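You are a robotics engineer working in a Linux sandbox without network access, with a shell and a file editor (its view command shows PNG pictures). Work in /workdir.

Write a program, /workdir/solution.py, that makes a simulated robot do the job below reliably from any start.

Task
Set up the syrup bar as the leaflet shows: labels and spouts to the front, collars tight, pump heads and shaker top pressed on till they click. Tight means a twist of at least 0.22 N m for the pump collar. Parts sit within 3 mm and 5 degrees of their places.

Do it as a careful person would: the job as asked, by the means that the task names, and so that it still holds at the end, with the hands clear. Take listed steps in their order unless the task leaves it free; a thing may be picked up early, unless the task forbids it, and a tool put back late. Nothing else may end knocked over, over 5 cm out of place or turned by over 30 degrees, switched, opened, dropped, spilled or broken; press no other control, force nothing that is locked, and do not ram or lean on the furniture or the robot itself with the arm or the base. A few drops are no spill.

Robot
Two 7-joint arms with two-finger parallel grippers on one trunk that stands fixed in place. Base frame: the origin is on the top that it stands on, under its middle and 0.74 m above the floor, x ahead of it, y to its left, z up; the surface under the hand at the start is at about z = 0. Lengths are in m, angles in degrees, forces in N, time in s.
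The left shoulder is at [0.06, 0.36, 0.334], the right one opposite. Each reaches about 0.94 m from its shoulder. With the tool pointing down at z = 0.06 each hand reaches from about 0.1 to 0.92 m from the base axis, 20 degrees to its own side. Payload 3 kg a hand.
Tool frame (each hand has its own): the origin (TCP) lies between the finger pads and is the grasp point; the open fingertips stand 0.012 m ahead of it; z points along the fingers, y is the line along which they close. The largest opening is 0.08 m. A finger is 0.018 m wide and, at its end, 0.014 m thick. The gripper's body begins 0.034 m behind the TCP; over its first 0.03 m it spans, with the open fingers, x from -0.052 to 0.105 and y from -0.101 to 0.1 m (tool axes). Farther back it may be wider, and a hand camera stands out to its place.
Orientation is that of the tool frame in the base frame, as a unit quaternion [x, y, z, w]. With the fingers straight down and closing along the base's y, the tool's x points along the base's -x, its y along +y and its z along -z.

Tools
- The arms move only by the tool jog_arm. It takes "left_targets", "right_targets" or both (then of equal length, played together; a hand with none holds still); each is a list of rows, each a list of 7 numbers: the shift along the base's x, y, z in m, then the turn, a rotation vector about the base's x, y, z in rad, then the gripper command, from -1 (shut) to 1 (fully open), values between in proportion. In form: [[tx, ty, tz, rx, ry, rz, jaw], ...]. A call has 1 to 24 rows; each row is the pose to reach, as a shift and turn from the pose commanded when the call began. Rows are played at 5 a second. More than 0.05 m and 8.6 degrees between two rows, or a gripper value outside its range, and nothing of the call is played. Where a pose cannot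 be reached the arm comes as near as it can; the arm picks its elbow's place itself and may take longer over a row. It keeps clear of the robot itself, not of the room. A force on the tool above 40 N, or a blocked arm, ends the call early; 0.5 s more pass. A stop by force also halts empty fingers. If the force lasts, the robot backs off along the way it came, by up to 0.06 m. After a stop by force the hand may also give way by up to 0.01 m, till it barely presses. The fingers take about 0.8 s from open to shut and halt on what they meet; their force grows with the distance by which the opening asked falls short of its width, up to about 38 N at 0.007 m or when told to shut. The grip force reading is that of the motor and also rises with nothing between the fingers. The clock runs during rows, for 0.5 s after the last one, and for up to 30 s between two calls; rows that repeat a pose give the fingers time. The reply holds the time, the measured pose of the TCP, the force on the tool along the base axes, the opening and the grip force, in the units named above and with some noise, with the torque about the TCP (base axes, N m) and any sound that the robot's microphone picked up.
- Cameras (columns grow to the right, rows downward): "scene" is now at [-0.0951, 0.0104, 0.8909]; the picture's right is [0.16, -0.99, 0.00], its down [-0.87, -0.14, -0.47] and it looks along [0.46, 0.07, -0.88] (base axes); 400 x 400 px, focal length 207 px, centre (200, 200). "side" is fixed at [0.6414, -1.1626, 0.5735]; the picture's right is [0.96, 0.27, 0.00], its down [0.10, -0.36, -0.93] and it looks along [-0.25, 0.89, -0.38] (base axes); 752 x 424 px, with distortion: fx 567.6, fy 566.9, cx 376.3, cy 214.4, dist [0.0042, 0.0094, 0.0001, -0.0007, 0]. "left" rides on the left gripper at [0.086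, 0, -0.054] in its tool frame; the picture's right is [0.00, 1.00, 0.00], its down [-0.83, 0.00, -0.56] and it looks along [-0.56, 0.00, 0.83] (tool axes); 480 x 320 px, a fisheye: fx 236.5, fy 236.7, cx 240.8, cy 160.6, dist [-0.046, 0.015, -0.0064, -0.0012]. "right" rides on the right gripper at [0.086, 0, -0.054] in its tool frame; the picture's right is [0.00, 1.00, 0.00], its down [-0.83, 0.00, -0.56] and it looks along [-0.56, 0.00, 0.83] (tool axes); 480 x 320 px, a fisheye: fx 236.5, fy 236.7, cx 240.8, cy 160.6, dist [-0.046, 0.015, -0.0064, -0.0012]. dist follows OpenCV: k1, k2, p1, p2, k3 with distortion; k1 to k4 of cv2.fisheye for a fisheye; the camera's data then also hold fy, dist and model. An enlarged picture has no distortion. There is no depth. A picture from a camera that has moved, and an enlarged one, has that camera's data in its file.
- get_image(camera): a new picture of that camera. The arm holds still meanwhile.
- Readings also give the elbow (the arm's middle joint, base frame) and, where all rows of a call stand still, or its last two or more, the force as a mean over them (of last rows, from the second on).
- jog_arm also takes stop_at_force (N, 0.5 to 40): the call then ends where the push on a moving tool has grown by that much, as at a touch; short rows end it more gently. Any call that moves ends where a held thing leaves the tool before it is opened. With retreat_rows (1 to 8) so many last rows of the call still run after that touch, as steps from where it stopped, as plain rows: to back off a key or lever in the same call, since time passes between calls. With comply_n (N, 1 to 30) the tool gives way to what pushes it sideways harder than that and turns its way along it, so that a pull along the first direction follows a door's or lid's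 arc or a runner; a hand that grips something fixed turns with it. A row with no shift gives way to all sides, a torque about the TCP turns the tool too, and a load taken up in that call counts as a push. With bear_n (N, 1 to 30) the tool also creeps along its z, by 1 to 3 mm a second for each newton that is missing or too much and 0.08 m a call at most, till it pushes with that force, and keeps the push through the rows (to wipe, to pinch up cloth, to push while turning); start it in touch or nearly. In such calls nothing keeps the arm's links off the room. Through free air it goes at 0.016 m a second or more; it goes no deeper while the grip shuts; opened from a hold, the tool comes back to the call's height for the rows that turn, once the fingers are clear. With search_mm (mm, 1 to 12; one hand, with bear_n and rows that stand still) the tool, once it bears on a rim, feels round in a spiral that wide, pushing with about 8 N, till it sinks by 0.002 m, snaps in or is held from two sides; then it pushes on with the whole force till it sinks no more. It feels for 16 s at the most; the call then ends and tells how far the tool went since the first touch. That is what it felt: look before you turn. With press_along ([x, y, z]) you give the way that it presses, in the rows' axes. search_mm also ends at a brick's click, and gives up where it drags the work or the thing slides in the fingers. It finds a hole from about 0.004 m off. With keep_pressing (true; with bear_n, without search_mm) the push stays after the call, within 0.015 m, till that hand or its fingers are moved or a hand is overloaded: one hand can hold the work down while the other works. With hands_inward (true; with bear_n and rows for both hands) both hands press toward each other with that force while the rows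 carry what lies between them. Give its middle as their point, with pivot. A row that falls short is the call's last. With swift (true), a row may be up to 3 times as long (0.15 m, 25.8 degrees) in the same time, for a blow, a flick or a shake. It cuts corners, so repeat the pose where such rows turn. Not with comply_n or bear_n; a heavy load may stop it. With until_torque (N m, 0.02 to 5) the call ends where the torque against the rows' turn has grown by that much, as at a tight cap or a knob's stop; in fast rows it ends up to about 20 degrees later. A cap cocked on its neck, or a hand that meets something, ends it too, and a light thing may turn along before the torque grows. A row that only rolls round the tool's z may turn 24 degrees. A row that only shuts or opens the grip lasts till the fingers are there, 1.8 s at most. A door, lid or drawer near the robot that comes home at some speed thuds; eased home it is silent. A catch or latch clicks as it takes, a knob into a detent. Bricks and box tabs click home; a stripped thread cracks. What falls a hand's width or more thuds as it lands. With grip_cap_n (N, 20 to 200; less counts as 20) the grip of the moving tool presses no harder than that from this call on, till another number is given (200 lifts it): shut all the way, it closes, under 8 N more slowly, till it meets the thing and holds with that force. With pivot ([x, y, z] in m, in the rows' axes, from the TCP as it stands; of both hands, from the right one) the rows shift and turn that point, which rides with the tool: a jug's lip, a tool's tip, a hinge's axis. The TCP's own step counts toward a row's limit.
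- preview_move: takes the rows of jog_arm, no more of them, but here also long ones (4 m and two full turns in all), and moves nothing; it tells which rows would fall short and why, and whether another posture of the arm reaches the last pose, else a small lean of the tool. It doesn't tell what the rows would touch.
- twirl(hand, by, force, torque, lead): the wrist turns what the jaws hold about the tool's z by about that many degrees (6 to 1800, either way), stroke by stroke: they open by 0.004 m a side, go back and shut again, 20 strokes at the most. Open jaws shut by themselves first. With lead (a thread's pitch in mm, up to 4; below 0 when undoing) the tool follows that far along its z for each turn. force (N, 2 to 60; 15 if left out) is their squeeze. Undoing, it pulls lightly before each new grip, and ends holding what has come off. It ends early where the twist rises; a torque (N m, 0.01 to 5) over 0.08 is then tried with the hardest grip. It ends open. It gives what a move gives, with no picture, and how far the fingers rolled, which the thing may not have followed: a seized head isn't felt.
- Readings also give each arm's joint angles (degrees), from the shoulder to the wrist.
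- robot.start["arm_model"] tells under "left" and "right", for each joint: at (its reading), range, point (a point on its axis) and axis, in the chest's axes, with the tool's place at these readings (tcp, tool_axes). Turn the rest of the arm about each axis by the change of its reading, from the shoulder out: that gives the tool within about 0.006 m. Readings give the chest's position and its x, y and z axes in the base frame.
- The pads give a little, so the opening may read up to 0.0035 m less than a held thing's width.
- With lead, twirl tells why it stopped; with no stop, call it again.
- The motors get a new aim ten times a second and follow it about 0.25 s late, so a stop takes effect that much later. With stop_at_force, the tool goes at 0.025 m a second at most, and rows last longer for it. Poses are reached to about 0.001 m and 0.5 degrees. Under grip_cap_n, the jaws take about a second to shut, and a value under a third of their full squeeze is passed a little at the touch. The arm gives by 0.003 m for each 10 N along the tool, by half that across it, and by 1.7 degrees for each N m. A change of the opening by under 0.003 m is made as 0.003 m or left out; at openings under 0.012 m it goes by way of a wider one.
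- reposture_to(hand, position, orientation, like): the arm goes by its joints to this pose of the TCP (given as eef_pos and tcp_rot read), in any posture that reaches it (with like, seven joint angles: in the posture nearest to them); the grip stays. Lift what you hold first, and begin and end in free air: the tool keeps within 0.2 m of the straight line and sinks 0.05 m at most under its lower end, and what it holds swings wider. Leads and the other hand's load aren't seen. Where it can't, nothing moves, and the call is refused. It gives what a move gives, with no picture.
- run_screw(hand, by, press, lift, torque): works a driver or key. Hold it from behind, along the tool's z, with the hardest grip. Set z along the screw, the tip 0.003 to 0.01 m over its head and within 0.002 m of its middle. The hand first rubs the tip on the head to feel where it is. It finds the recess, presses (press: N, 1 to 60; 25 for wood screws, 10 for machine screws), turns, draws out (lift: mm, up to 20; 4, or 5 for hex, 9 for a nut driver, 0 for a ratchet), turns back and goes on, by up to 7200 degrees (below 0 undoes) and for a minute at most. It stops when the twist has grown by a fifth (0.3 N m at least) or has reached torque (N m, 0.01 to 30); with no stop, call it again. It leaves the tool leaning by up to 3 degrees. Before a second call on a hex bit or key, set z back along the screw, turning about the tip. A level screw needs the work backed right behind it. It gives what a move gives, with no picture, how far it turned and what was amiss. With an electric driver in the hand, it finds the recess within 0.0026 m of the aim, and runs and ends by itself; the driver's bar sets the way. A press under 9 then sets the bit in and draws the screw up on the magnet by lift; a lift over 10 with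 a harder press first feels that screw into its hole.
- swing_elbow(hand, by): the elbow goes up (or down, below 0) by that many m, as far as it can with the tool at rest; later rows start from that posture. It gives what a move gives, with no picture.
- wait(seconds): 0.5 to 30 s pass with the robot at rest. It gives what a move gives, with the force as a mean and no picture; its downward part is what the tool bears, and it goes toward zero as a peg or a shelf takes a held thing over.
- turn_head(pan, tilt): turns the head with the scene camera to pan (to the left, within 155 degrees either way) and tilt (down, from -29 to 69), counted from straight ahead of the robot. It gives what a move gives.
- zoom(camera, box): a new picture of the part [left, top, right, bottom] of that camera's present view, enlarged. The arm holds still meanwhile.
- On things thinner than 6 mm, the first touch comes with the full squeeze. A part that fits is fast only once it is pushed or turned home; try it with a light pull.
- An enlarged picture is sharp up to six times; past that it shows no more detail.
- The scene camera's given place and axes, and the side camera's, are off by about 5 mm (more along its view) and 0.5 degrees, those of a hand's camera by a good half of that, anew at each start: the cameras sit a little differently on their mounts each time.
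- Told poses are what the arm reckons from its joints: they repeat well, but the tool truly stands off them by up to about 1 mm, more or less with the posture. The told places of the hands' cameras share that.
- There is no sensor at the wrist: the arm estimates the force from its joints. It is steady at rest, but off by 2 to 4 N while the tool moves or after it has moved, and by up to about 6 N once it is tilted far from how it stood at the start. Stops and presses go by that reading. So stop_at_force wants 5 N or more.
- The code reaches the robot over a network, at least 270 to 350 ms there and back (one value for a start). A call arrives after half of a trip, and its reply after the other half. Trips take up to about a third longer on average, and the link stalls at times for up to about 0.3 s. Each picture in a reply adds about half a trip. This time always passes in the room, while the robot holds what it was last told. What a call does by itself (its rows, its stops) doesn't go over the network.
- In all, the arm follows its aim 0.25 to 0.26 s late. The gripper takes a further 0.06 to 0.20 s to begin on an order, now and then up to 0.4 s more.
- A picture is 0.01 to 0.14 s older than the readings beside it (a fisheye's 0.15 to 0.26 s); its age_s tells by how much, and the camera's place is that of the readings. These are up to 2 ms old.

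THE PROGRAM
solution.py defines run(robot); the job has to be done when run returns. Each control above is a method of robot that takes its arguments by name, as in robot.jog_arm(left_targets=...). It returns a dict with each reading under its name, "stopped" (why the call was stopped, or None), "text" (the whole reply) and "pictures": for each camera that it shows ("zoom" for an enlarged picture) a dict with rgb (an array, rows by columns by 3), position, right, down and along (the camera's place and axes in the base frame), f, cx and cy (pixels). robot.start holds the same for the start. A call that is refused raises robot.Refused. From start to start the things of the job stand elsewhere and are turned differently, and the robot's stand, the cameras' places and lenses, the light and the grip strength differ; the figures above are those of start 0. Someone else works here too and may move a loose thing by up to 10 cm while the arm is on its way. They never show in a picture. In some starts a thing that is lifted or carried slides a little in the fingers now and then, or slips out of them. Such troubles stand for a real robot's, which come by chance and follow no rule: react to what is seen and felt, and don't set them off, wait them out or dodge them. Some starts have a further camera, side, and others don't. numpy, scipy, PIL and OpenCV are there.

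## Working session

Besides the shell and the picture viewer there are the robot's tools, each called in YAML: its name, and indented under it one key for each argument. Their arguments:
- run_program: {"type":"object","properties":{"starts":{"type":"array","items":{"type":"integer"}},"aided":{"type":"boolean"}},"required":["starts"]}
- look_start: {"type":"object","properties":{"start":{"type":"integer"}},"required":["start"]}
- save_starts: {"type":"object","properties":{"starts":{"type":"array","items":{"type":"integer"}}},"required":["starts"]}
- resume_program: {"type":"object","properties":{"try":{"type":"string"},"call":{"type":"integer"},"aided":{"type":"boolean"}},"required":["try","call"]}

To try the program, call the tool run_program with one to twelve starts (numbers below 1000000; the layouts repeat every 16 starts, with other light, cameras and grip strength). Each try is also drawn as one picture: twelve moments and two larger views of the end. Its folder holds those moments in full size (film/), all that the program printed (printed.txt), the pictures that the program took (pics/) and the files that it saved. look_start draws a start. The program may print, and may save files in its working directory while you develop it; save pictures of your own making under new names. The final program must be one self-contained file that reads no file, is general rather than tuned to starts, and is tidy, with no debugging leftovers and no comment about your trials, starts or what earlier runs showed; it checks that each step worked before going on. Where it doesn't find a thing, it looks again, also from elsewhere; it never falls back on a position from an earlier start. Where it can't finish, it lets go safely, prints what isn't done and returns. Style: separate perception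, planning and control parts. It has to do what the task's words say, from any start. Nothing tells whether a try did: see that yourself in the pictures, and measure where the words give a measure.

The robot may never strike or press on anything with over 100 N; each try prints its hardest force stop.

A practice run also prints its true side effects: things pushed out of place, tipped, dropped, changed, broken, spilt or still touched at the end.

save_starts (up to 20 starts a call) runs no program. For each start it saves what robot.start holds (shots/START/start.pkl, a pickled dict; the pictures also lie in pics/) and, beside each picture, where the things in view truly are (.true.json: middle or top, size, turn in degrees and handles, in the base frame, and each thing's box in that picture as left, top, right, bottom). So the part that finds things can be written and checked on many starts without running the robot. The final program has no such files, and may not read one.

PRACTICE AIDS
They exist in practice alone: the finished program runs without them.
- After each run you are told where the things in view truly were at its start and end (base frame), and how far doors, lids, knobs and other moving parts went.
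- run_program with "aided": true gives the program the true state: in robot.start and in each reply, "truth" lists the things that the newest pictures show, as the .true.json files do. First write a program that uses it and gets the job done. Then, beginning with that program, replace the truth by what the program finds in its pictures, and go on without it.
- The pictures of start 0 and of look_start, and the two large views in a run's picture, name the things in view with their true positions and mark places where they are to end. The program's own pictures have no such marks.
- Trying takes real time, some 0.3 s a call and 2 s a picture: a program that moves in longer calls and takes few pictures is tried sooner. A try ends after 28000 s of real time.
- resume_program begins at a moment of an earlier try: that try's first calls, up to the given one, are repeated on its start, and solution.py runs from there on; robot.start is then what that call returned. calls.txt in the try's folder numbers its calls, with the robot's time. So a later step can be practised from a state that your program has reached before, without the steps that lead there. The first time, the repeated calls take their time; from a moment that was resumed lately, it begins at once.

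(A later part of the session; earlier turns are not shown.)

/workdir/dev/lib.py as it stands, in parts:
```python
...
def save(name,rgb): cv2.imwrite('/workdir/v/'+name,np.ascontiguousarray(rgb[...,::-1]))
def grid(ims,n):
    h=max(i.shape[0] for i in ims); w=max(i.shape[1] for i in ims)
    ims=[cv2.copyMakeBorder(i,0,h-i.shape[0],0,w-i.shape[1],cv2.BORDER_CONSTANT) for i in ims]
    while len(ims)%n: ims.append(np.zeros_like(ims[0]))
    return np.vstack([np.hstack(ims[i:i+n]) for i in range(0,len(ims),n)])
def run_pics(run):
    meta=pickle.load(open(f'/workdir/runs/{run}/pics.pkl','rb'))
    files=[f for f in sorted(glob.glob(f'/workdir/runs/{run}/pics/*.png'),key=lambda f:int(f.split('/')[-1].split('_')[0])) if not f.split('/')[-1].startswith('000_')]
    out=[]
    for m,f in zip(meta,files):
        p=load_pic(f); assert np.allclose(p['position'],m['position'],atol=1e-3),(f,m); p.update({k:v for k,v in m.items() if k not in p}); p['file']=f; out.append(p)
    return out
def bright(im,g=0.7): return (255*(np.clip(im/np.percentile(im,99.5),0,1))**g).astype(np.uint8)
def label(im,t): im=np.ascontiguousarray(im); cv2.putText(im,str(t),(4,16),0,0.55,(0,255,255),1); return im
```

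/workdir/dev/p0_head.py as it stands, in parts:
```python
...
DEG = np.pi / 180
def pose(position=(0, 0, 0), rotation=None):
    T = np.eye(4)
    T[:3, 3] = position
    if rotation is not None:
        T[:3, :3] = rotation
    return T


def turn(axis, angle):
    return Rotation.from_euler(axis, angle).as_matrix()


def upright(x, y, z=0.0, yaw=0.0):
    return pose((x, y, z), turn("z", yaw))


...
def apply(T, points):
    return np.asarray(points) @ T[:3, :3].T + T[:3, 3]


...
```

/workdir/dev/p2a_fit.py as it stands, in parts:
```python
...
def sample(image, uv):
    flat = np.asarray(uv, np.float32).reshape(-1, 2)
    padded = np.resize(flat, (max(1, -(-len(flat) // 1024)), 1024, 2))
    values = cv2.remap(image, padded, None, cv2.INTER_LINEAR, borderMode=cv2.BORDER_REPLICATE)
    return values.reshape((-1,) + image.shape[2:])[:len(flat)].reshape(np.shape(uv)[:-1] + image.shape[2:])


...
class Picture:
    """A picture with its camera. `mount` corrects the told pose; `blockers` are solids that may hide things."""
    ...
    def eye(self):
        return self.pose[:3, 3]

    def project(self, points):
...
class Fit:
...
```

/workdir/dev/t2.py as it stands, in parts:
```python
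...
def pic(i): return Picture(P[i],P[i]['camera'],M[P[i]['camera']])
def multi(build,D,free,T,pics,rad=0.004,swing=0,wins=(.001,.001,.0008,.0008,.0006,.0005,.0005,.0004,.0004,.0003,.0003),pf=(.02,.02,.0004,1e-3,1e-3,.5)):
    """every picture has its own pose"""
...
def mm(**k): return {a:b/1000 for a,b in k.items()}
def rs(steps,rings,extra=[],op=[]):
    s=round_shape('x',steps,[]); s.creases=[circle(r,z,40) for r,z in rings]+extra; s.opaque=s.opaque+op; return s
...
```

View /workdir/v/a.png

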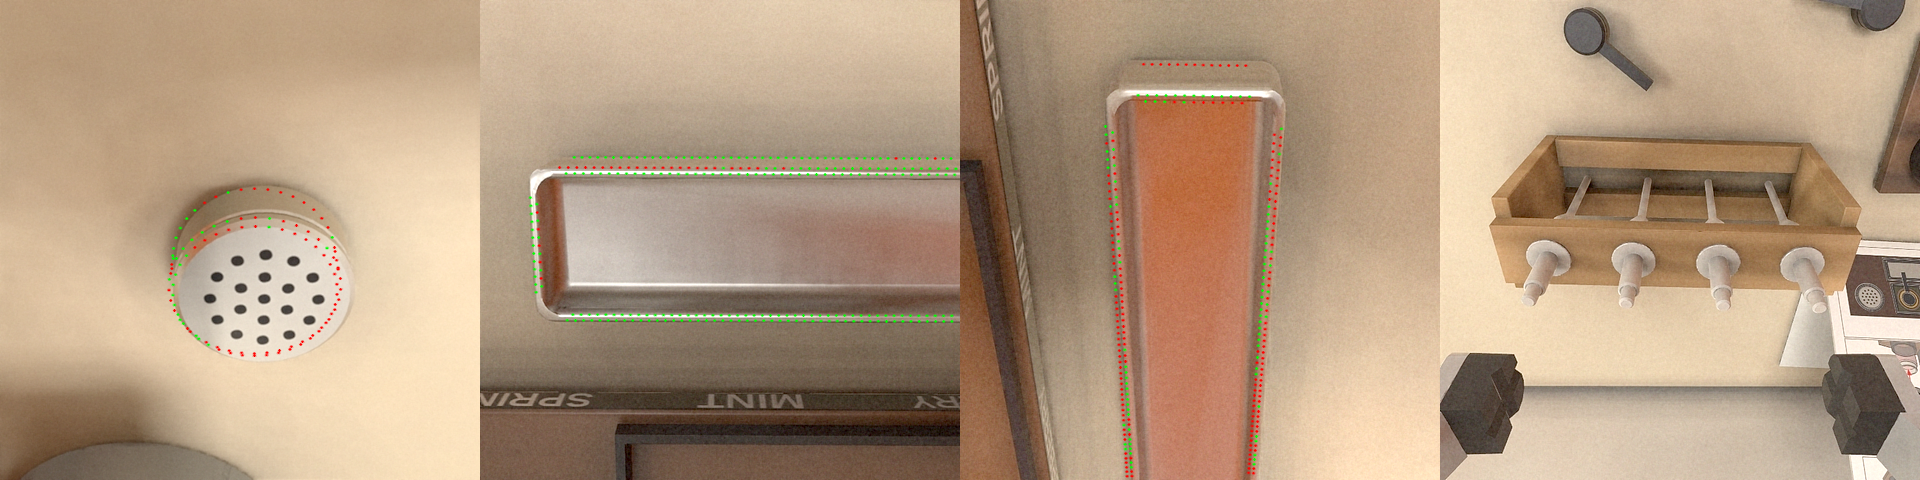

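run_program:
  starts: [32,33,34,35,36,37,38,39]
  aided: true

```text
start 32: the program ran to its end; ended at 13 s after 13 calls; force stops 0; side effects: none; picture: runs/007_start32/film.png
truly, at the start (base frame, m): syrup stand middle [0.432, 0.036, 0.022], turned -90.0 degrees; drip trough middle [0.323, 0.049, 0.01], turned -90.0 degrees; cake batter syrup flask middle [0.605, 0.294, 0.068], turned 87.0 degrees; pump middle [0.488, -0.254, 0.084], turned -92.0 degrees; chocolate syrup flask middle [0.335, 0.304, 0.068], turned 155.0 degrees; pump middle [0.486, -0.306, 0.084], turned -92.0 degrees; raspberry syrup flask middle [0.313, 0.541, 0.068], turned 54.0 degrees; pump middle [0.485, -0.358, 0.084], turned -92.0 degrees; mint syrup flask middle [0.101, 0.201, 0.068], turned -18.0 degrees; pump middle [0.483, -0.41, 0.084], turned -92.0 degrees; sprinkle shaker middle [0.418, 0.443, 0.034], turned -180.0 degrees; pump collar middle [0.208, -0.178, 0.009], turned -122.0 degrees; pump head middle [0.353, -0.217, 0.011], turned -10.0 degrees; pump collar middle [0.258, -0.303, 0.009], turned -68.0 degrees; pump head middle [0.384, -0.378, 0.011], turned 140.0 degrees; pump collar middle [0.179, -0.299, 0.009], turned -75.0 degrees
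truly, at the end (base frame, m): syrup stand middle [0.432, 0.036, 0.022], turned -90.0 degrees; drip trough middle [0.323, 0.049, 0.01], turned -90.0 degrees; cake batter syrup flask middle [0.605, 0.294, 0.068], turned 87.0 degrees; pump middle [0.488, -0.254, 0.084], turned -92.0 degrees; chocolate syrup flask middle [0.335, 0.304, 0.068], turned 155.0 degrees; pump middle [0.486, -0.306, 0.084], turned -92.0 degrees; raspberry syrup flask middle [0.313, 0.541, 0.068], turned 54.0 degrees; pump middle [0.485, -0.358, 0.084], turned -92.0 degrees; mint syrup flask middle [0.101, 0.201, 0.068], turned -18.0 degrees; pump middle [0.483, -0.41, 0.084], turned -92.0 degrees; sprinkle shaker middle [0.418, 0.443, 0.034], turned -180.0 degrees; pump collar middle [0.208, -0.178, 0.009], turned -122.0 degrees; pump head middle [0.353, -0.217, 0.011], turned -10.0 degrees; pump collar middle [0.258, -0.303, 0.009], turned -68.0 degrees; pump head middle [0.384, -0.378, 0.011], turned 140.0 degrees; pump collar middle [0.179, -0.299, 0.009], turned -75.0 degrees

start 33: the program ran to its end; ended at 13 s after 13 calls; force stops 0; side effects: none; picture: runs/007_start33/film.png
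truly, at the start (base frame, m): syrup stand middle [0.387, -0.157, 0.022], turned -89.0 degrees; drip trough middle [0.269, -0.099, 0.01], turned -87.0 degrees; cake batter syrup flask middle [0.112, 0.227, 0.068], turned -179.0 degrees; pump middle [0.536, -0.434, 0.084], turned -119.0 degrees; chocolate syrup flask middle [0.483, 0.3, 0.068], turned 24.0 degrees; pump middle [0.511, -0.48, 0.084], turned -119.0 degrees; raspberry syrup flask middle [0.478, 0.111, 0.068], turned -178.0 degrees; pump middle [0.486, -0.525, 0.084], turned -119.0 degrees; mint syrup flask middle [0.19, -0.003, 0.068], turned -14.0 degrees; pump middle [0.461, -0.571, 0.084], turned -119.0 degrees; sprinkle shaker middle [0.235, 0.3, 0.034], turned 130.0 degrees; pump collar middle [0.19, -0.337, 0.009], turned -99.0 degrees; pump head middle [0.335, -0.4, 0.011], turned 70.0 degrees; pump collar middle [0.241, -0.42, 0.009], turned -69.0 degrees; pump head middle [0.365, -0.509, 0.011], turned 27.0 degrees; pump collar middle [0.169, -0.524, 0.009], turned 147.0 degrees
truly, at the end (base frame, m): syrup stand middle [0.387, -0.157, 0.022], turned -89.0 degrees; drip trough middle [0.269, -0.099, 0.01], turned -87.0 degrees; cake batter syrup flask middle [0.112, 0.227, 0.068], turned -179.0 degrees; pump middle [0.536, -0.434, 0.084], turned -119.0 degrees; chocolate syrup flask middle [0.483, 0.3, 0.068], turned 24.0 degrees; pump middle [0.511, -0.48, 0.084], turned -119.0 degrees; raspberry syrup flask middle [0.478, 0.111, 0.068], turned -178.0 degrees; pump middle [0.486, -0.525, 0.084], turned -119.0 degrees; mint syrup flask middle [0.19, -0.003, 0.068], turned -14.0 degrees; pump middle [0.461, -0.571, 0.084], turned -119.0 degrees; sprinkle shaker middle [0.235, 0.3, 0.034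], turned 130.0 degrees; pump collar middle [0.19, -0.337, 0.009], turned -99.0 degrees; pump head middle [0.335, -0.4, 0.011], turned 70.0 degrees; pump collar middle [0.241, -0.42, 0.009], turned -69.0 degrees; pump head middle [0.365, -0.509, 0.011], turned 27.0 degrees; pump collar middle [0.169, -0.524, 0.009], turned 147.0 degrees

start 34: the program ran to its end; ended at 13 s after 13 calls; force stops 0; side effects: none; picture: runs/007_start34/film.png
truly, at the start (base frame, m): syrup stand middle [0.397, 0.147, 0.022], turned -90.0 degrees; drip trough middle [0.231, 0.184, 0.01], turned -83.0 degrees; cake batter syrup flask middle [0.55, 0.5, 0.068], turned 56.0 degrees; pump middle [0.496, -0.153, 0.084], turned -100.0 degrees; chocolate syrup flask middle [0.218, 0.638, 0.068], turned -21.0 degrees; pump middle [0.487, -0.204, 0.084], turned -100.0 degrees; raspberry syrup flask middle [0.457, 0.556, 0.068], turned 134.0 degrees; pump middle [0.478, -0.256, 0.084], turned -100.0 degrees; mint syrup flask middle [0.385, 0.416, 0.068], turned 37.0 degrees; pump middle [0.47, -0.307, 0.084], turned -100.0 degrees; sprinkle shaker middle [0.336, 0.574, 0.034], turned -115.0 degrees; pump collar middle [0.198, -0.012, 0.009], turned -179.0 degrees; pump head middle [0.364, -0.109, 0.011], turned 97.0 degrees; pump collar middle [0.185, -0.143, 0.009], turned -108.0 degrees; pump head middle [0.365, -0.197, 0.011], turned -7.0 degrees; pump collar middle [0.26, -0.16, 0.009], turned -89.0 degrees
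truly, at the end (base frame, m): syrup stand middle [0.397, 0.147, 0.022], turned -90.0 degrees; drip trough middle [0.231, 0.184, 0.01], turned -83.0 degrees; cake batter syrup flask middle [0.55, 0.5, 0.068], turned 56.0 degrees; pump middle [0.496, -0.153, 0.084], turned -100.0 degrees; chocolate syrup flask middle [0.218, 0.638, 0.068], turned -21.0 degrees; pump middle [0.487, -0.204, 0.084], turned -100.0 degrees; raspberry syrup flask middle [0.457, 0.556, 0.068], turned 134.0 degrees; pump middle [0.478, -0.256, 0.084], turned -100.0 degrees; mint syrup flask middle [0.385, 0.416, 0.068], turned 37.0 degrees; pump middle [0.47, -0.307, 0.084], turned -100.0 degrees; sprinkle shaker middle [0.336, 0.574, 0.034], turned -115.0 degrees; pump collar middle [0.198, -0.012, 0.009], turned -179.0 degrees; pump head middle [0.364, -0.109, 0.011], turned 97.0 degrees; pump collar middle [0.185, -0.143, 0.009], turned -108.0 degrees; pump head middle [0.365, -0.197, 0.011], turned -7.0 degrees; pump collar middle [0.26, -0.16, 0.009], turned -89.0 degrees

start 35: the program ran to its end; ended at 13 s after 13 calls; force stops 0; side effects: none; picture: runs/007_start35/film.png
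truly, at the start (base frame, m): syrup stand middle [0.392, -0.154, 0.022], turned 90.0 degrees; drip trough middle [0.24, -0.112, 0.01], turned -93.0 degrees; cake batter syrup flask middle [0.362, 0.198, 0.068], turned -29.0 degrees; pump middle [0.49, -0.406, 0.084], turned -95.0 degrees; chocolate syrup flask middle [0.118, -0.083, 0.068], turned 83.0 degrees; pump middle [0.486, -0.458, 0.084], turned -95.0 degrees; raspberry syrup flask middle [0.466, 0.236, 0.068], turned 20.0 degrees; pump middle [0.481, -0.51, 0.084], turned -95.0 degrees; mint syrup flask middle [0.133, 0.005, 0.068], turned 171.0 degrees; pump middle [0.477, -0.562, 0.084], turned -95.0 degrees; sprinkle shaker middle [0.366, 0.34, 0.034], turned -82.0 degrees; pump collar middle [0.28, -0.384, 0.009], turned -101.0 degrees; pump head middle [0.403, -0.448, 0.011], turned -7.0 degrees; pump collar middle [0.188, -0.458, 0.009], turned -57.0 degrees; pump head middle [0.333, -0.483, 0.011], turned -121.0 degrees; pump collar middle [0.208, -0.534, 0.009], turned -98.0 degrees
truly, at the end (base frame, m): syrup stand middle [0.392, -0.154, 0.022], turned 90.0 degrees; drip trough middle [0.24, -0.112, 0.01], turned -93.0 degrees; cake batter syrup flask middle [0.362, 0.198, 0.068], turned -29.0 degrees; pump middle [0.49, -0.406, 0.084], turned -95.0 degrees; chocolate syrup flask middle [0.118, -0.083, 0.068], turned 83.0 degrees; pump middle [0.486, -0.458, 0.084], turned -95.0 degrees; raspberry syrup flask middle [0.466, 0.236, 0.068], turned 20.0 degrees; pump middle [0.481, -0.51, 0.084], turned -95.0 degrees; mint syrup flask middle [0.133, 0.005, 0.068], turned 171.0 degrees; pump middle [0.477, -0.562, 0.084], turned -95.0 degrees; sprinkle shaker middle [0.366, 0.34, 0.034],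 turned -82.0 degrees; pump collar middle [0.28, -0.384, 0.009], turned -101.0 degrees; pump head middle [0.403, -0.448, 0.011], turned -7.0 degrees; pump collar middle [0.188, -0.458, 0.009], turned -57.0 degrees; pump head middle [0.333, -0.483, 0.011], turned -121.0 degrees; pump collar middle [0.208, -0.534, 0.009], turned -98.0 degrees

start 36: the program ran to its end; ended at 13 s after 13 calls; force stops 0; side effects: none; picture: runs/007_start36/film.png
truly, at the start (base frame, m): syrup stand middle [0.435, -0.06, 0.022], turned -92.0 degrees; drip trough middle [0.296, -0.017, 0.01], turned -93.0 degrees; cake batter syrup flask middle [0.456, 0.334, 0.068], turned 88.0 degrees; pump middle [0.469, -0.329, 0.084], turned -96.0 degrees; chocolate syrup flask middle [0.494, 0.224, 0.068], turned -153.0 degrees; pump middle [0.463, -0.381, 0.084], turned -96.0 degrees; raspberry syrup flask middle [0.5, 0.438, 0.068], turned -49.0 degrees; pump middle [0.458, -0.433, 0.084], turned -96.0 degrees; mint syrup flask middle [0.343, 0.293, 0.068], turned 107.0 degrees; pump middle [0.453, -0.484, 0.084], turned -96.0 degrees; sprinkle shaker middle [0.327, 0.408, 0.034], turned -61.0 degrees; pump collar middle [0.185, -0.288, 0.009], turned -116.0 degrees; pump head middle [0.351, -0.298, 0.011], turned 111.0 degrees; pump collar middle [0.248, -0.316, 0.009], turned -99.0 degrees; pump head middle [0.355, -0.383, 0.011], turned 33.0 degrees; pump collar middle [0.206, -0.429, 0.009], turned -69.0 degrees
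truly, at the end (base frame, m): syrup stand middle [0.435, -0.06, 0.022], turned -92.0 degrees; drip trough middle [0.296, -0.017, 0.01], turned -93.0 degrees; cake batter syrup flask middle [0.456, 0.334, 0.068], turned 88.0 degrees; pump middle [0.469, -0.329, 0.084], turned -96.0 degrees; chocolate syrup flask middle [0.494, 0.224, 0.068], turned -153.0 degrees; pump middle [0.463, -0.381, 0.084], turned -96.0 degrees; raspberry syrup flask middle [0.5, 0.438, 0.068], turned -49.0 degrees; pump middle [0.458, -0.433, 0.084], turned -96.0 degrees; mint syrup flask middle [0.343, 0.293, 0.068], turned 107.0 degrees; pump middle [0.453, -0.484, 0.084], turned -96.0 degrees; sprinkle shaker middle [0.327, 0.408, 0.034], turned -61.0 degrees; pump collar middle [0.185, -0.288, 0.009], turned -116.0 degrees; pump head middle [0.351, -0.298, 0.011], turned 111.0 degrees; pump collar middle [0.248, -0.316, 0.009], turned -99.0 degrees; pump head middle [0.355, -0.383, 0.011], turned 33.0 degrees; pump collar middle [0.206, -0.429, 0.009], turned -69.0 degrees

start 37: the program ran to its end; ended at 13 s after 13 calls; force stops 0; side effects: none; picture: runs/007_start37/film.png
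truly, at the start (base frame, m): syrup stand middle [0.38, -0.05, 0.022], turned -89.0 degrees; drip trough middle [0.508, 0.027, 0.01], turned -99.0 degrees; cake batter syrup flask middle [0.436, 0.244, 0.068], turned -175.0 degrees; pump middle [0.482, -0.354, 0.084], turned -105.0 degrees; chocolate syrup flask middle [0.506, 0.471, 0.068], turned 173.0 degrees; pump middle [0.468, -0.405, 0.084], turned -105.0 degrees; raspberry syrup flask middle [0.498, 0.348, 0.068], turned -135.0 degrees; pump middle [0.455, -0.455, 0.084], turned -105.0 degrees; mint syrup flask middle [0.208, 0.011, 0.068], turned 123.0 degrees; pump middle [0.442, -0.505, 0.084], turned -105.0 degrees; sprinkle shaker middle [0.23, 0.412, 0.034], turned -48.0 degrees; pump collar middle [0.168, -0.248, 0.009], turned 109.0 degrees; pump head middle [0.328, -0.306, 0.011], turned -11.0 degrees; pump collar middle [0.227, -0.219, 0.009], turned -91.0 degrees; pump head middle [0.349, -0.401, 0.011], turned -20.0 degrees; pump collar middle [0.232, -0.449, 0.009], turned -94.0 degrees
truly, at the end (base frame, m): syrup stand middle [0.38, -0.05, 0.022], turned -89.0 degrees; drip trough middle [0.508, 0.027, 0.01], turned -99.0 degrees; cake batter syrup flask middle [0.436, 0.244, 0.068], turned -175.0 degrees; pump middle [0.482, -0.354, 0.084], turned -105.0 degrees; chocolate syrup flask middle [0.506, 0.471, 0.068], turned 173.0 degrees; pump middle [0.468, -0.405, 0.084], turned -105.0 degrees; raspberry syrup flask middle [0.498, 0.348, 0.068], turned -135.0 degrees; pump middle [0.455, -0.455, 0.084], turned -105.0 degrees; mint syrup flask middle [0.208, 0.011, 0.068], turned 123.0 degrees; pump middle [0.442, -0.505, 0.084], turned -105.0 degrees; sprinkle shaker middle [0.23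, 0.412, 0.034], turned -48.0 degrees; pump collar middle [0.168, -0.248, 0.009], turned 109.0 degrees; pump head middle [0.328, -0.306, 0.011], turned -11.0 degrees; pump collar middle [0.227, -0.219, 0.009], turned -91.0 degrees; pump head middle [0.349, -0.401, 0.011], turned -20.0 degrees; pump collar middle [0.232, -0.449, 0.009], turned -94.0 degrees

start 38: the program ran to its end; ended at 14 s after 13 calls; force stops 0; side effects: none; picture: runs/007_start38/film.png
truly, at the start (base frame, m): syrup stand middle [0.367, -0.011, 0.022], turned -87.0 degrees; drip trough middle [0.174, -0.002, 0.01], turned 54.0 degrees; cake batter syrup flask middle [0.355, 0.255, 0.068], turned -160.0 degrees; pump middle [0.416, -0.355, 0.084], turned -62.0 degrees; chocolate syrup flask middle [0.583, 0.41, 0.068], turned -24.0 degrees; pump middle [0.441, -0.401, 0.084], turned -62.0 degrees; raspberry syrup flask middle [0.489, 0.022, 0.068], turned 53.0 degrees; pump middle [0.465, -0.447, 0.084], turned -62.0 degrees; mint syrup flask middle [0.513, 0.26, 0.068], turned -8.0 degrees; pump middle [0.49, -0.493, 0.084], turned -62.0 degrees; sprinkle shaker middle [0.346, 0.335, 0.034], turned -76.0 degrees; pump collar middle [0.136, -0.214, 0.009], turned 123.0 degrees; pump head middle [0.311, -0.269, 0.011], turned -3.0 degrees; pump collar middle [0.223, -0.34, 0.009], turned -136.0 degrees; pump head middle [0.328, -0.381, 0.011], turned -6.0 degrees; pump collar middle [0.227, -0.413, 0.009], turned -62.0 degrees
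truly, at the end (base frame, m): syrup stand middle [0.367, -0.011, 0.022], turned -87.0 degrees; drip trough middle [0.174, -0.002, 0.01], turned 54.0 degrees; cake batter syrup flask middle [0.355, 0.255, 0.068], turned -160.0 degrees; pump middle [0.416, -0.355, 0.084], turned -62.0 degrees; chocolate syrup flask middle [0.583, 0.41, 0.068], turned -24.0 degrees; pump middle [0.441, -0.401, 0.084], turned -62.0 degrees; raspberry syrup flask middle [0.489, 0.022, 0.068], turned 53.0 degrees; pump middle [0.465, -0.447, 0.084], turned -62.0 degrees; mint syrup flask middle [0.513, 0.26, 0.068], turned -8.0 degrees; pump middle [0.49, -0.493, 0.084], turned -62.0 degrees; sprinkle shaker middle [0.346, 0.335, 0.034], turned -76.0 degrees; pump collar middle [0.136, -0.214, 0.009], turned 123.0 degrees; pump head middle [0.311, -0.269, 0.011], turned -3.0 degrees; pump collar middle [0.223, -0.34, 0.009], turned -136.0 degrees; pump head middle [0.328, -0.381, 0.011], turned -6.0 degrees; pump collar middle [0.227, -0.413, 0.009], turned -62.0 degrees

start 39: the program ran to its end; ended at 13 s after 13 calls; force stops 0; side effects: none; picture: runs/007_start39/film.png
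truly, at the start (base frame, m): syrup stand middle [0.39, 0.16, 0.022], turned -90.0 degrees; drip trough middle [0.18, 0.229, 0.01], turned -89.0 degrees; cake batter syrup flask middle [0.506, 0.184, 0.068], turned -155.0 degrees; pump middle [0.43, -0.135, 0.084], turned -58.0 degrees; chocolate syrup flask middle [0.274, 0.189, 0.068], turned -130.0 degrees; pump middle [0.457, -0.179, 0.084], turned -58.0 degrees; raspberry syrup flask middle [0.332, 0.419, 0.068], turned -6.0 degrees; pump middle [0.485, -0.223, 0.084], turned -58.0 degrees; mint syrup flask middle [0.193, 0.654, 0.068], turned -87.0 degrees; pump middle [0.512, -0.267, 0.084], turned -58.0 degrees; sprinkle shaker middle [0.368, 0.597, 0.034], turned -129.0 degrees; pump collar middle [0.233, -0.081, 0.009], turned -65.0 degrees; pump head middle [0.336, -0.086, 0.011], turned 5.0 degrees; pump collar middle [0.152, -0.124, 0.009], turned -118.0 degrees; pump head middle [0.322, -0.19, 0.011], turned -19.0 degrees; pump collar middle [0.196, -0.208, 0.009], turned -69.0 degrees
truly, at the end (base frame, m): syrup stand middle [0.39, 0.16, 0.022], turned -90.0 degrees; drip trough middle [0.18, 0.229, 0.01], turned -89.0 degrees; cake batter syrup flask middle [0.506, 0.184, 0.068], turned -155.0 degrees; pump middle [0.43, -0.135, 0.084], turned -58.0 degrees; chocolate syrup flask middle [0.274, 0.189, 0.068], turned -130.0 degrees; pump middle [0.457, -0.179, 0.084], turned -58.0 degrees; raspberry syrup flask middle [0.332, 0.419, 0.068], turned -6.0 degrees; pump middle [0.485, -0.223, 0.084], turned -58.0 degrees; mint syrup flask middle [0.193, 0.654, 0.068], turned -87.0 degrees; pump middle [0.512, -0.267, 0.084], turned -58.0 degrees; sprinkle shaker middle [0.368, 0.597, 0.034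], turned -129.0 degrees; pump collar middle [0.233, -0.081, 0.009], turned -65.0 degrees; pump head middle [0.336, -0.086, 0.011], turned 5.0 degrees; pump collar middle [0.152, -0.124, 0.009], turned -118.0 degrees; pump head middle [0.322, -0.19, 0.011], turned -19.0 degrees; pump collar middle [0.196, -0.208, 0.009], turned -69.0 degrees
```

```bash
cd /workdir; export OMP_NUM_THREADS=1 OPENBLAS_NUM_THREADS=1; cat >> dev/lib.py <<'E'
def stitched(run):
    P=run_pics(run); t=P[2:10]; d=dict(t[0]); d['rgb']=np.vstack([np.hstack([p['rgb'] for p in t[4*j:4*j+4]]) for j in (0,1)]); return d,P
E
cat > dev/t4.py <<'E'
exec(open('dev/off.py').read())
save('a.png',grid([label(cv2.resize(stitched(f'007_start{s}')[0]['rgb'],None,fx=.6,fy=.6,interpolation=cv2.INTER_AREA),s) for s in range(32,40)],2))
print([round(stitched(f'007_start{s}')[1][0]['f']) for s in range(32,40)],[stitched(f'007_start{s}')[1][0]['position'].round(3) for s in range(32,40)])
E
python3 dev/t4.py
```

```text
[179, 171, 155, 194, 154, 171, 155, 172] [array([-0.09,  0.  ,  0.89]), array([-0.09,  0.  ,  0.89]), array([-0.09, -0.  ,  0.89]), array([-0.09,  0.  ,  0.89]), array([-0.09,  0.  ,  0.89]), array([-0.09,  0.  ,  0.89]), array([-0.09, -0.  ,  0.89]), array([-0.09,  0.  ,  0.89])]
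```

View /workdir/v/a.png

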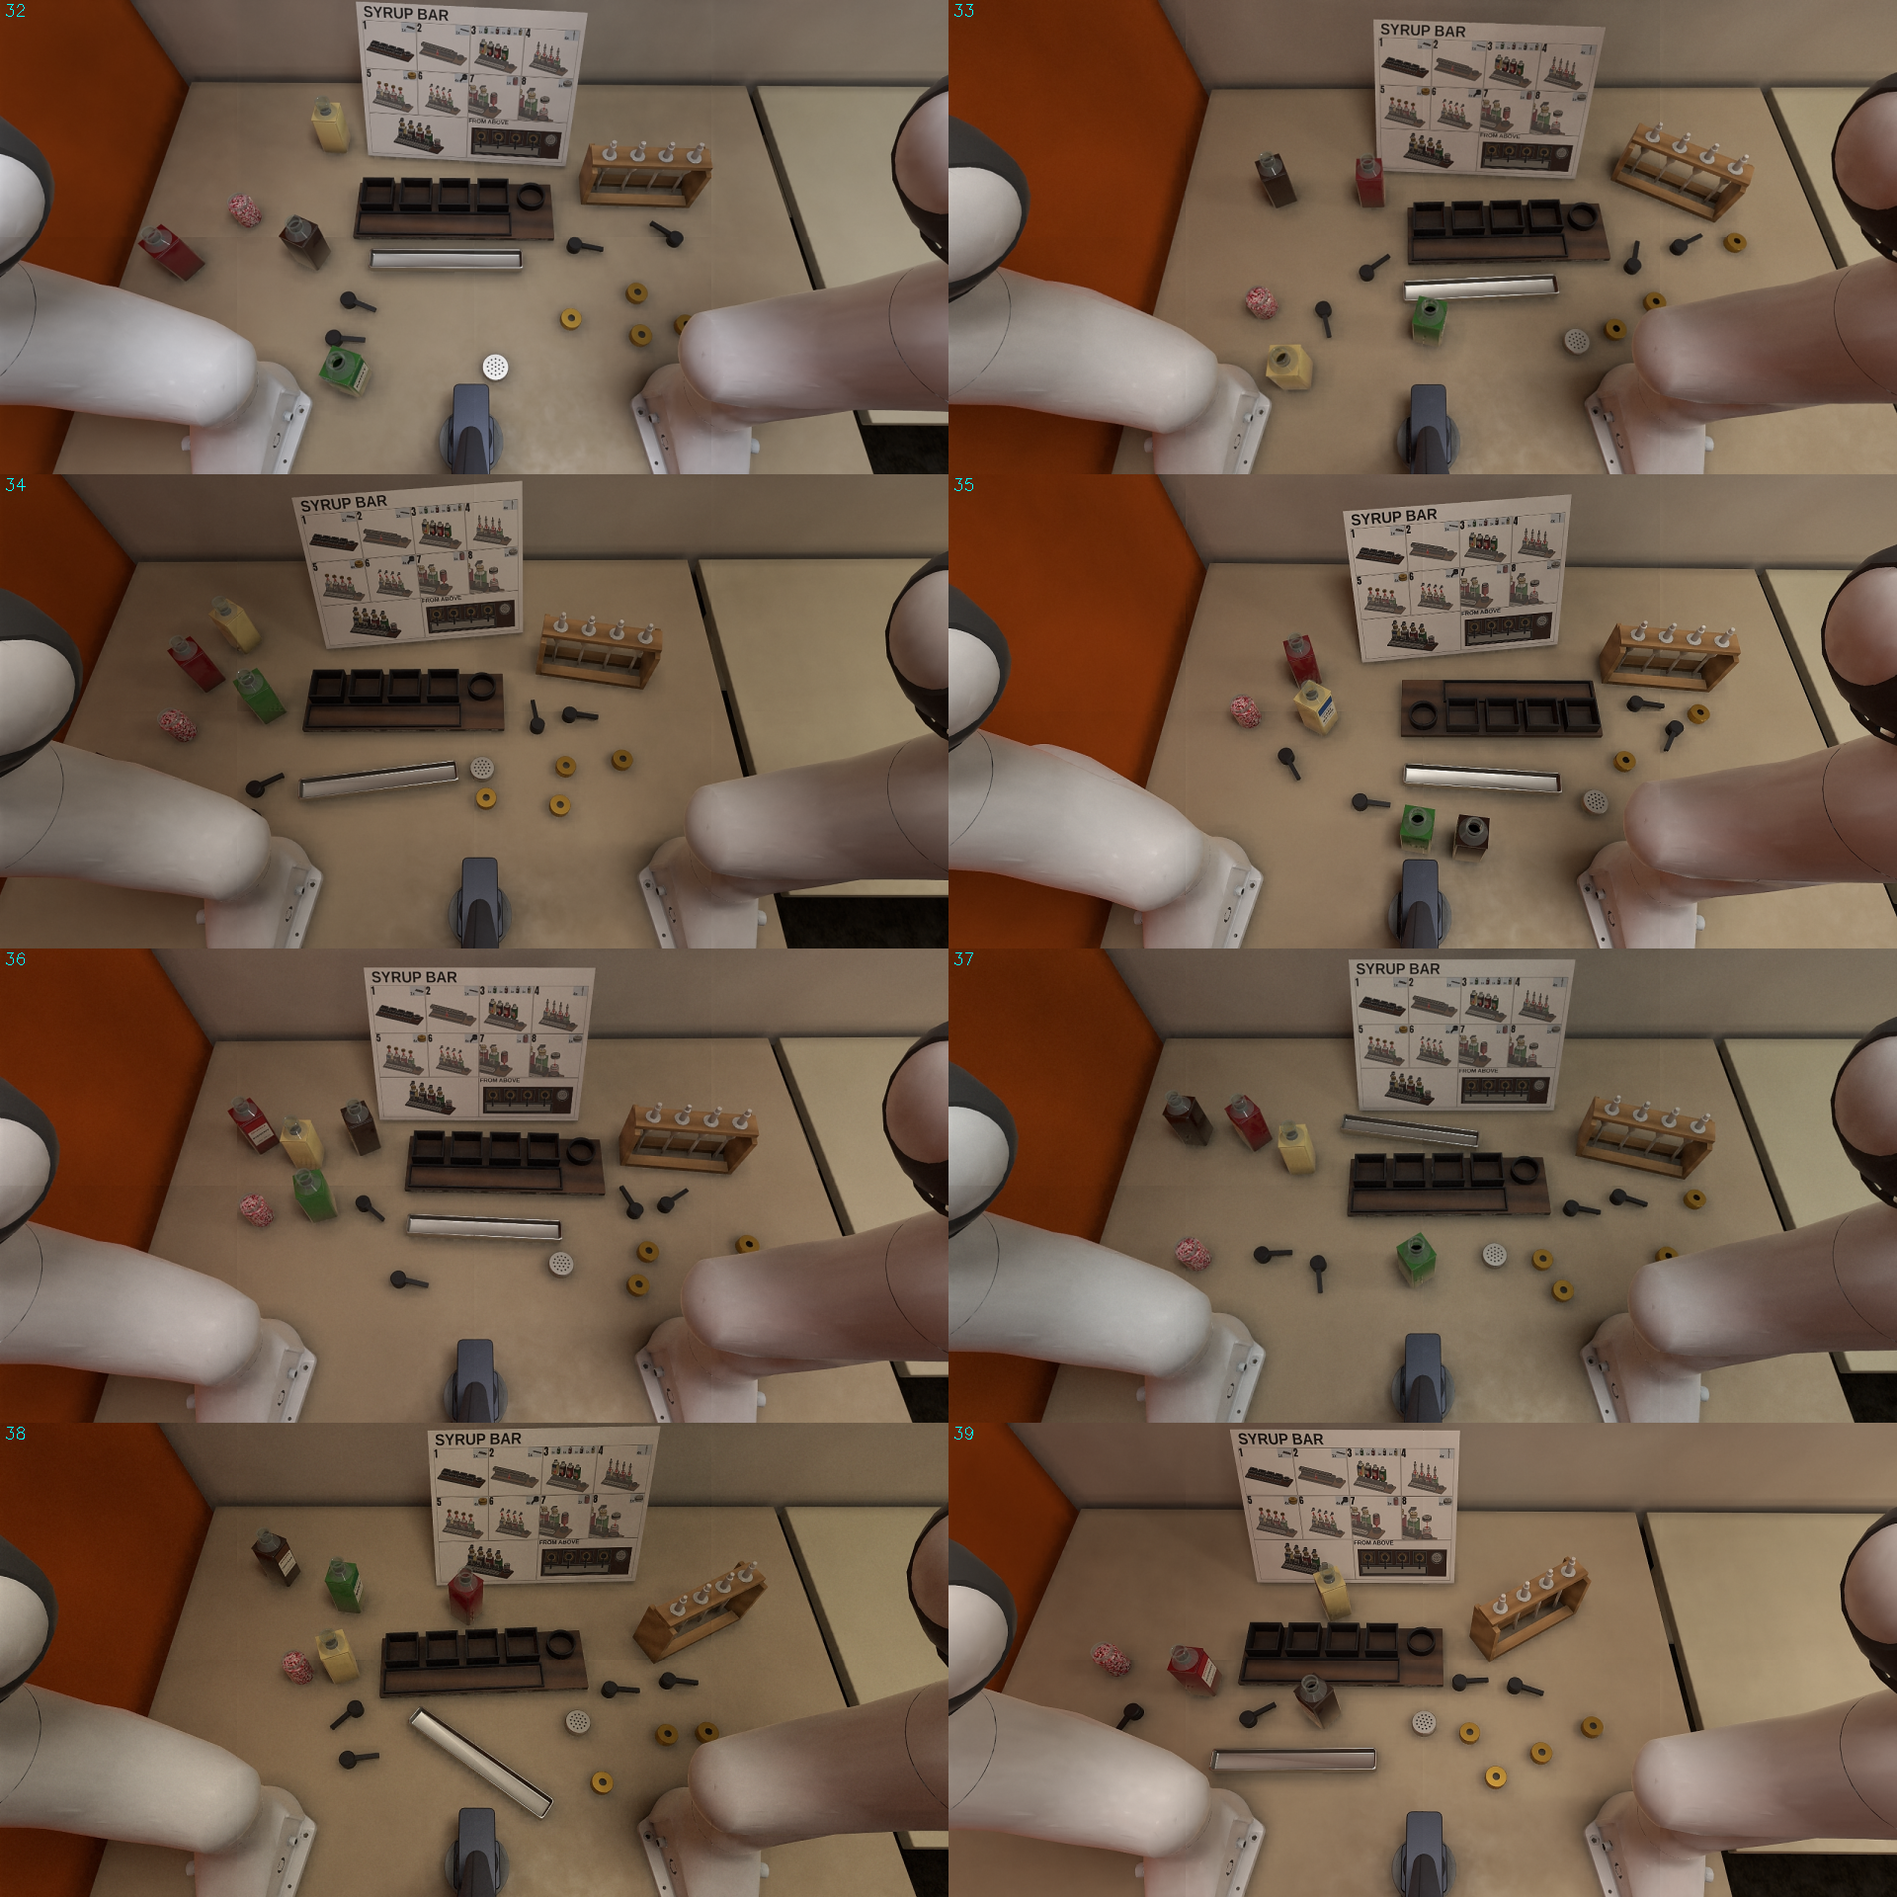

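```bash
cd /workdir; export OMP_NUM_THREADS=1 OPENBLAS_NUM_THREADS=1; cat > dev/t3.py <<'E'
exec(open('dev/t2.py').read().split('ims=[]')[0])
def back(p,uv,z): d=np.c_[(np.array(uv,float).reshape(-1,2)-p.centre)/p.focal,np.ones(len(np.reshape(uv,(-1,2))))]@p.pose[:3,:3].T; return p.eye+d*((z-p.eye[2])/d[:,2:])
def flat(p,T,xr,yr,res):
    X,Y=np.meshgrid(np.arange(*xr,res),np.arange(yr[1],yr[0],-res)); return sample(p.rgb,p.project(apply(T,np.stack([X,Y,0*X],-1))))
p=pic(25); g=cv2.GaussianBlur(p.rgb.mean(2).astype(np.float32),(0,0),1)
m=g<0.6*cv2.dilate(g,np.ones((25,25))); m[:245]=0; m[360:]=0; m[:,:200]=0
lab,n=ndimage.label(m); c=np.array(ndimage.center_of_mass(m,lab,range(1,n+1)))[:,::-1]
X=back(p,c,.016); mid=X.mean(0); print(n,mid*1000,np.sort(np.linalg.norm(X-mid,axis=1))*1000,np.sort(np.degrees(np.arctan2(*(X-mid)[:,1::-1].T))))
def top(d): return rs([(d['r'],0,d['z1'])],[(d['r'],0),(d['r1'],d['z1']),(d['r2'],.016)])
ims=multi(top,mm(r=21.5,r1=21.5,z1=14.5,r2=20.3),['r','r1','z1','r2'],upright(*mid[:2]),[p],rad=.0001,pf=(1e-5,)*6)
ims.append(bright(flat(pic(34),upright(.3344,.3015,0,154.7*DEG)@pose((0,-.025,0),turn('x',90*DEG)),(-.03,.03),(0,.12),.00025)))
ims.append(bright(flat(pic(38),upright(.605,.293,0,87*DEG)@pose((0,0,0),turn('z',-90*DEG))@pose((0,-.025,0),turn('x',90*DEG)),(-.03,.03),(0,.12),.00025)))
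ims.append(bright(flat(pic(11),upright(.4855,-.3315,.122,-92*DEG),(-.13,.13),(-.06,.06),.0005)))
save('a.png',np.hstack([cv2.copyMakeBorder(i,0,480-i.shape[0],0,4,0) for i in ims]))
s=Picture(stitched('007_start32')[0],'scene'); cs=np.array([(373,157),(572,168),(594,13),(361,2)])/.6
b=back(s,cs[:2],0.0); w=np.linalg.norm(b[0]-b[1]); print(b,w)
for z in np.arange(.2,.32,.01): t=back(s,cs[2:],z); print(round(z,2),round(np.linalg.norm(t[0]-t[1]),3),np.round(t.mean(0)-b.mean(0),3),end=';')
E
python3 dev/t3.py
```

```text
19 [119.39 -41.82  16.  ] [ 0.02  6.82  6.83  6.85  6.9   6.92  6.92 13.67 13.69 13.69 13.7  13.7  13.7  13.71 13.71 13.73 13.73 13.74 13.76] [-150.87 -121.04 -120.68  -90.97  -60.89  -60.86  -36.53  -30.76   -0.96   -0.63   29.24   59.17   59.2    89.27  118.82  119.23  149.19  179.18  179.83]
r=21.63 r1=21.76 z1=14.29 r2=20.33 [0.39]
    xyz [118.49 -42.06   0.17] yaw -0.18 lean 0.01
[[ 0.58  0.23 -0.  ]
 [ 0.55 -0.2   0.  ]] 0.4280103774258145
0.2 0.471 [ 0.24 -0.01  0.2 ];0.21 0.464 [ 0.22 -0.01  0.21];0.22 0.458 [ 0.21 -0.01  0.22];0.23 0.451 [ 0.2  -0.01  0.23];0.24 0.444 [ 0.18 -0.01  0.24];0.25 0.437 [ 0.17 -0.01  0.25];0.26 0.43 [ 0.16 -0.01  0.26];0.27 0.424 [ 0.15 -0.01  0.27];0.28 0.417 [ 0.13 -0.01  0.28];0.29 0.41 [ 0.12 -0.01  0.29];0.3 0.403 [ 0.11 -0.01  0.3 ];0.31 0.396 [ 0.09 -0.01  0.31];
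```

View /workdir/v/a.png

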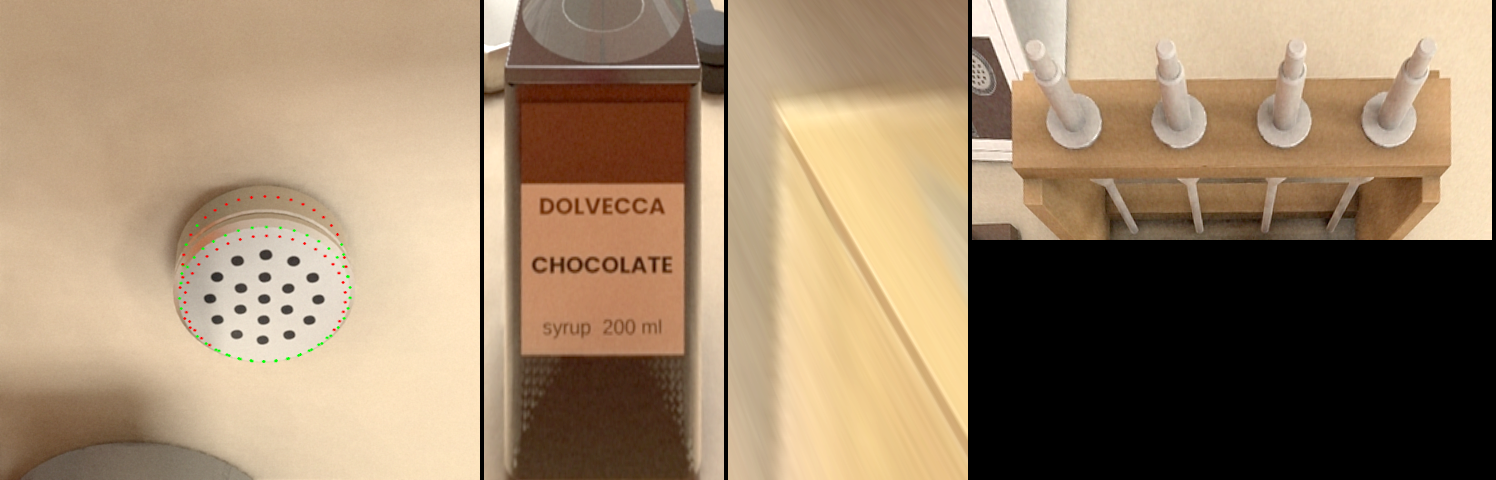

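```bash
cd /workdir; export OMP_NUM_THREADS=1 OPENBLAS_NUM_THREADS=1; cat > dev/t3b.py <<'E'
exec(open('dev/t3.py').read().split('ims=multi(top')[0])
locate=lambda s,T,*a: Fit(T,0,0)
ims=multi(top,mm(r=22.8,r1=22.8,z1=14.5,r2=21.6),['r','r1','z1','r2'],upright(*mid[:2]),[p],rad=.0001,pf=(1e-5,)*6)
s=Picture(stitched('007_start32')[0],'scene'); cs=np.array([(373,157),(572,168),(594,13),(361,2)])/.6
b=back(s,cs[:2],0.0); d=b[1]-b[0]; T=upright(*b.mean(0),np.arctan2(d[1],d[0]))@pose((0,0,0),turn('x',60*DEG))
ims.append(bright(flat(s,T,(-.24,.24),(-.02,.34),.00075)))
save('a.png',np.hstack([cv2.copyMakeBorder(i,0,max(0,482-i.shape[0]),0,0,0) for i in ims]))
E
python3 dev/t3b.py | tail -2
```

```text
r=23.35 r1=23.12 z1=14.09 r2=21.70 [0.56]
    xyz [119.39 -41.82  -0.  ] yaw 0.00 lean 0.00
```

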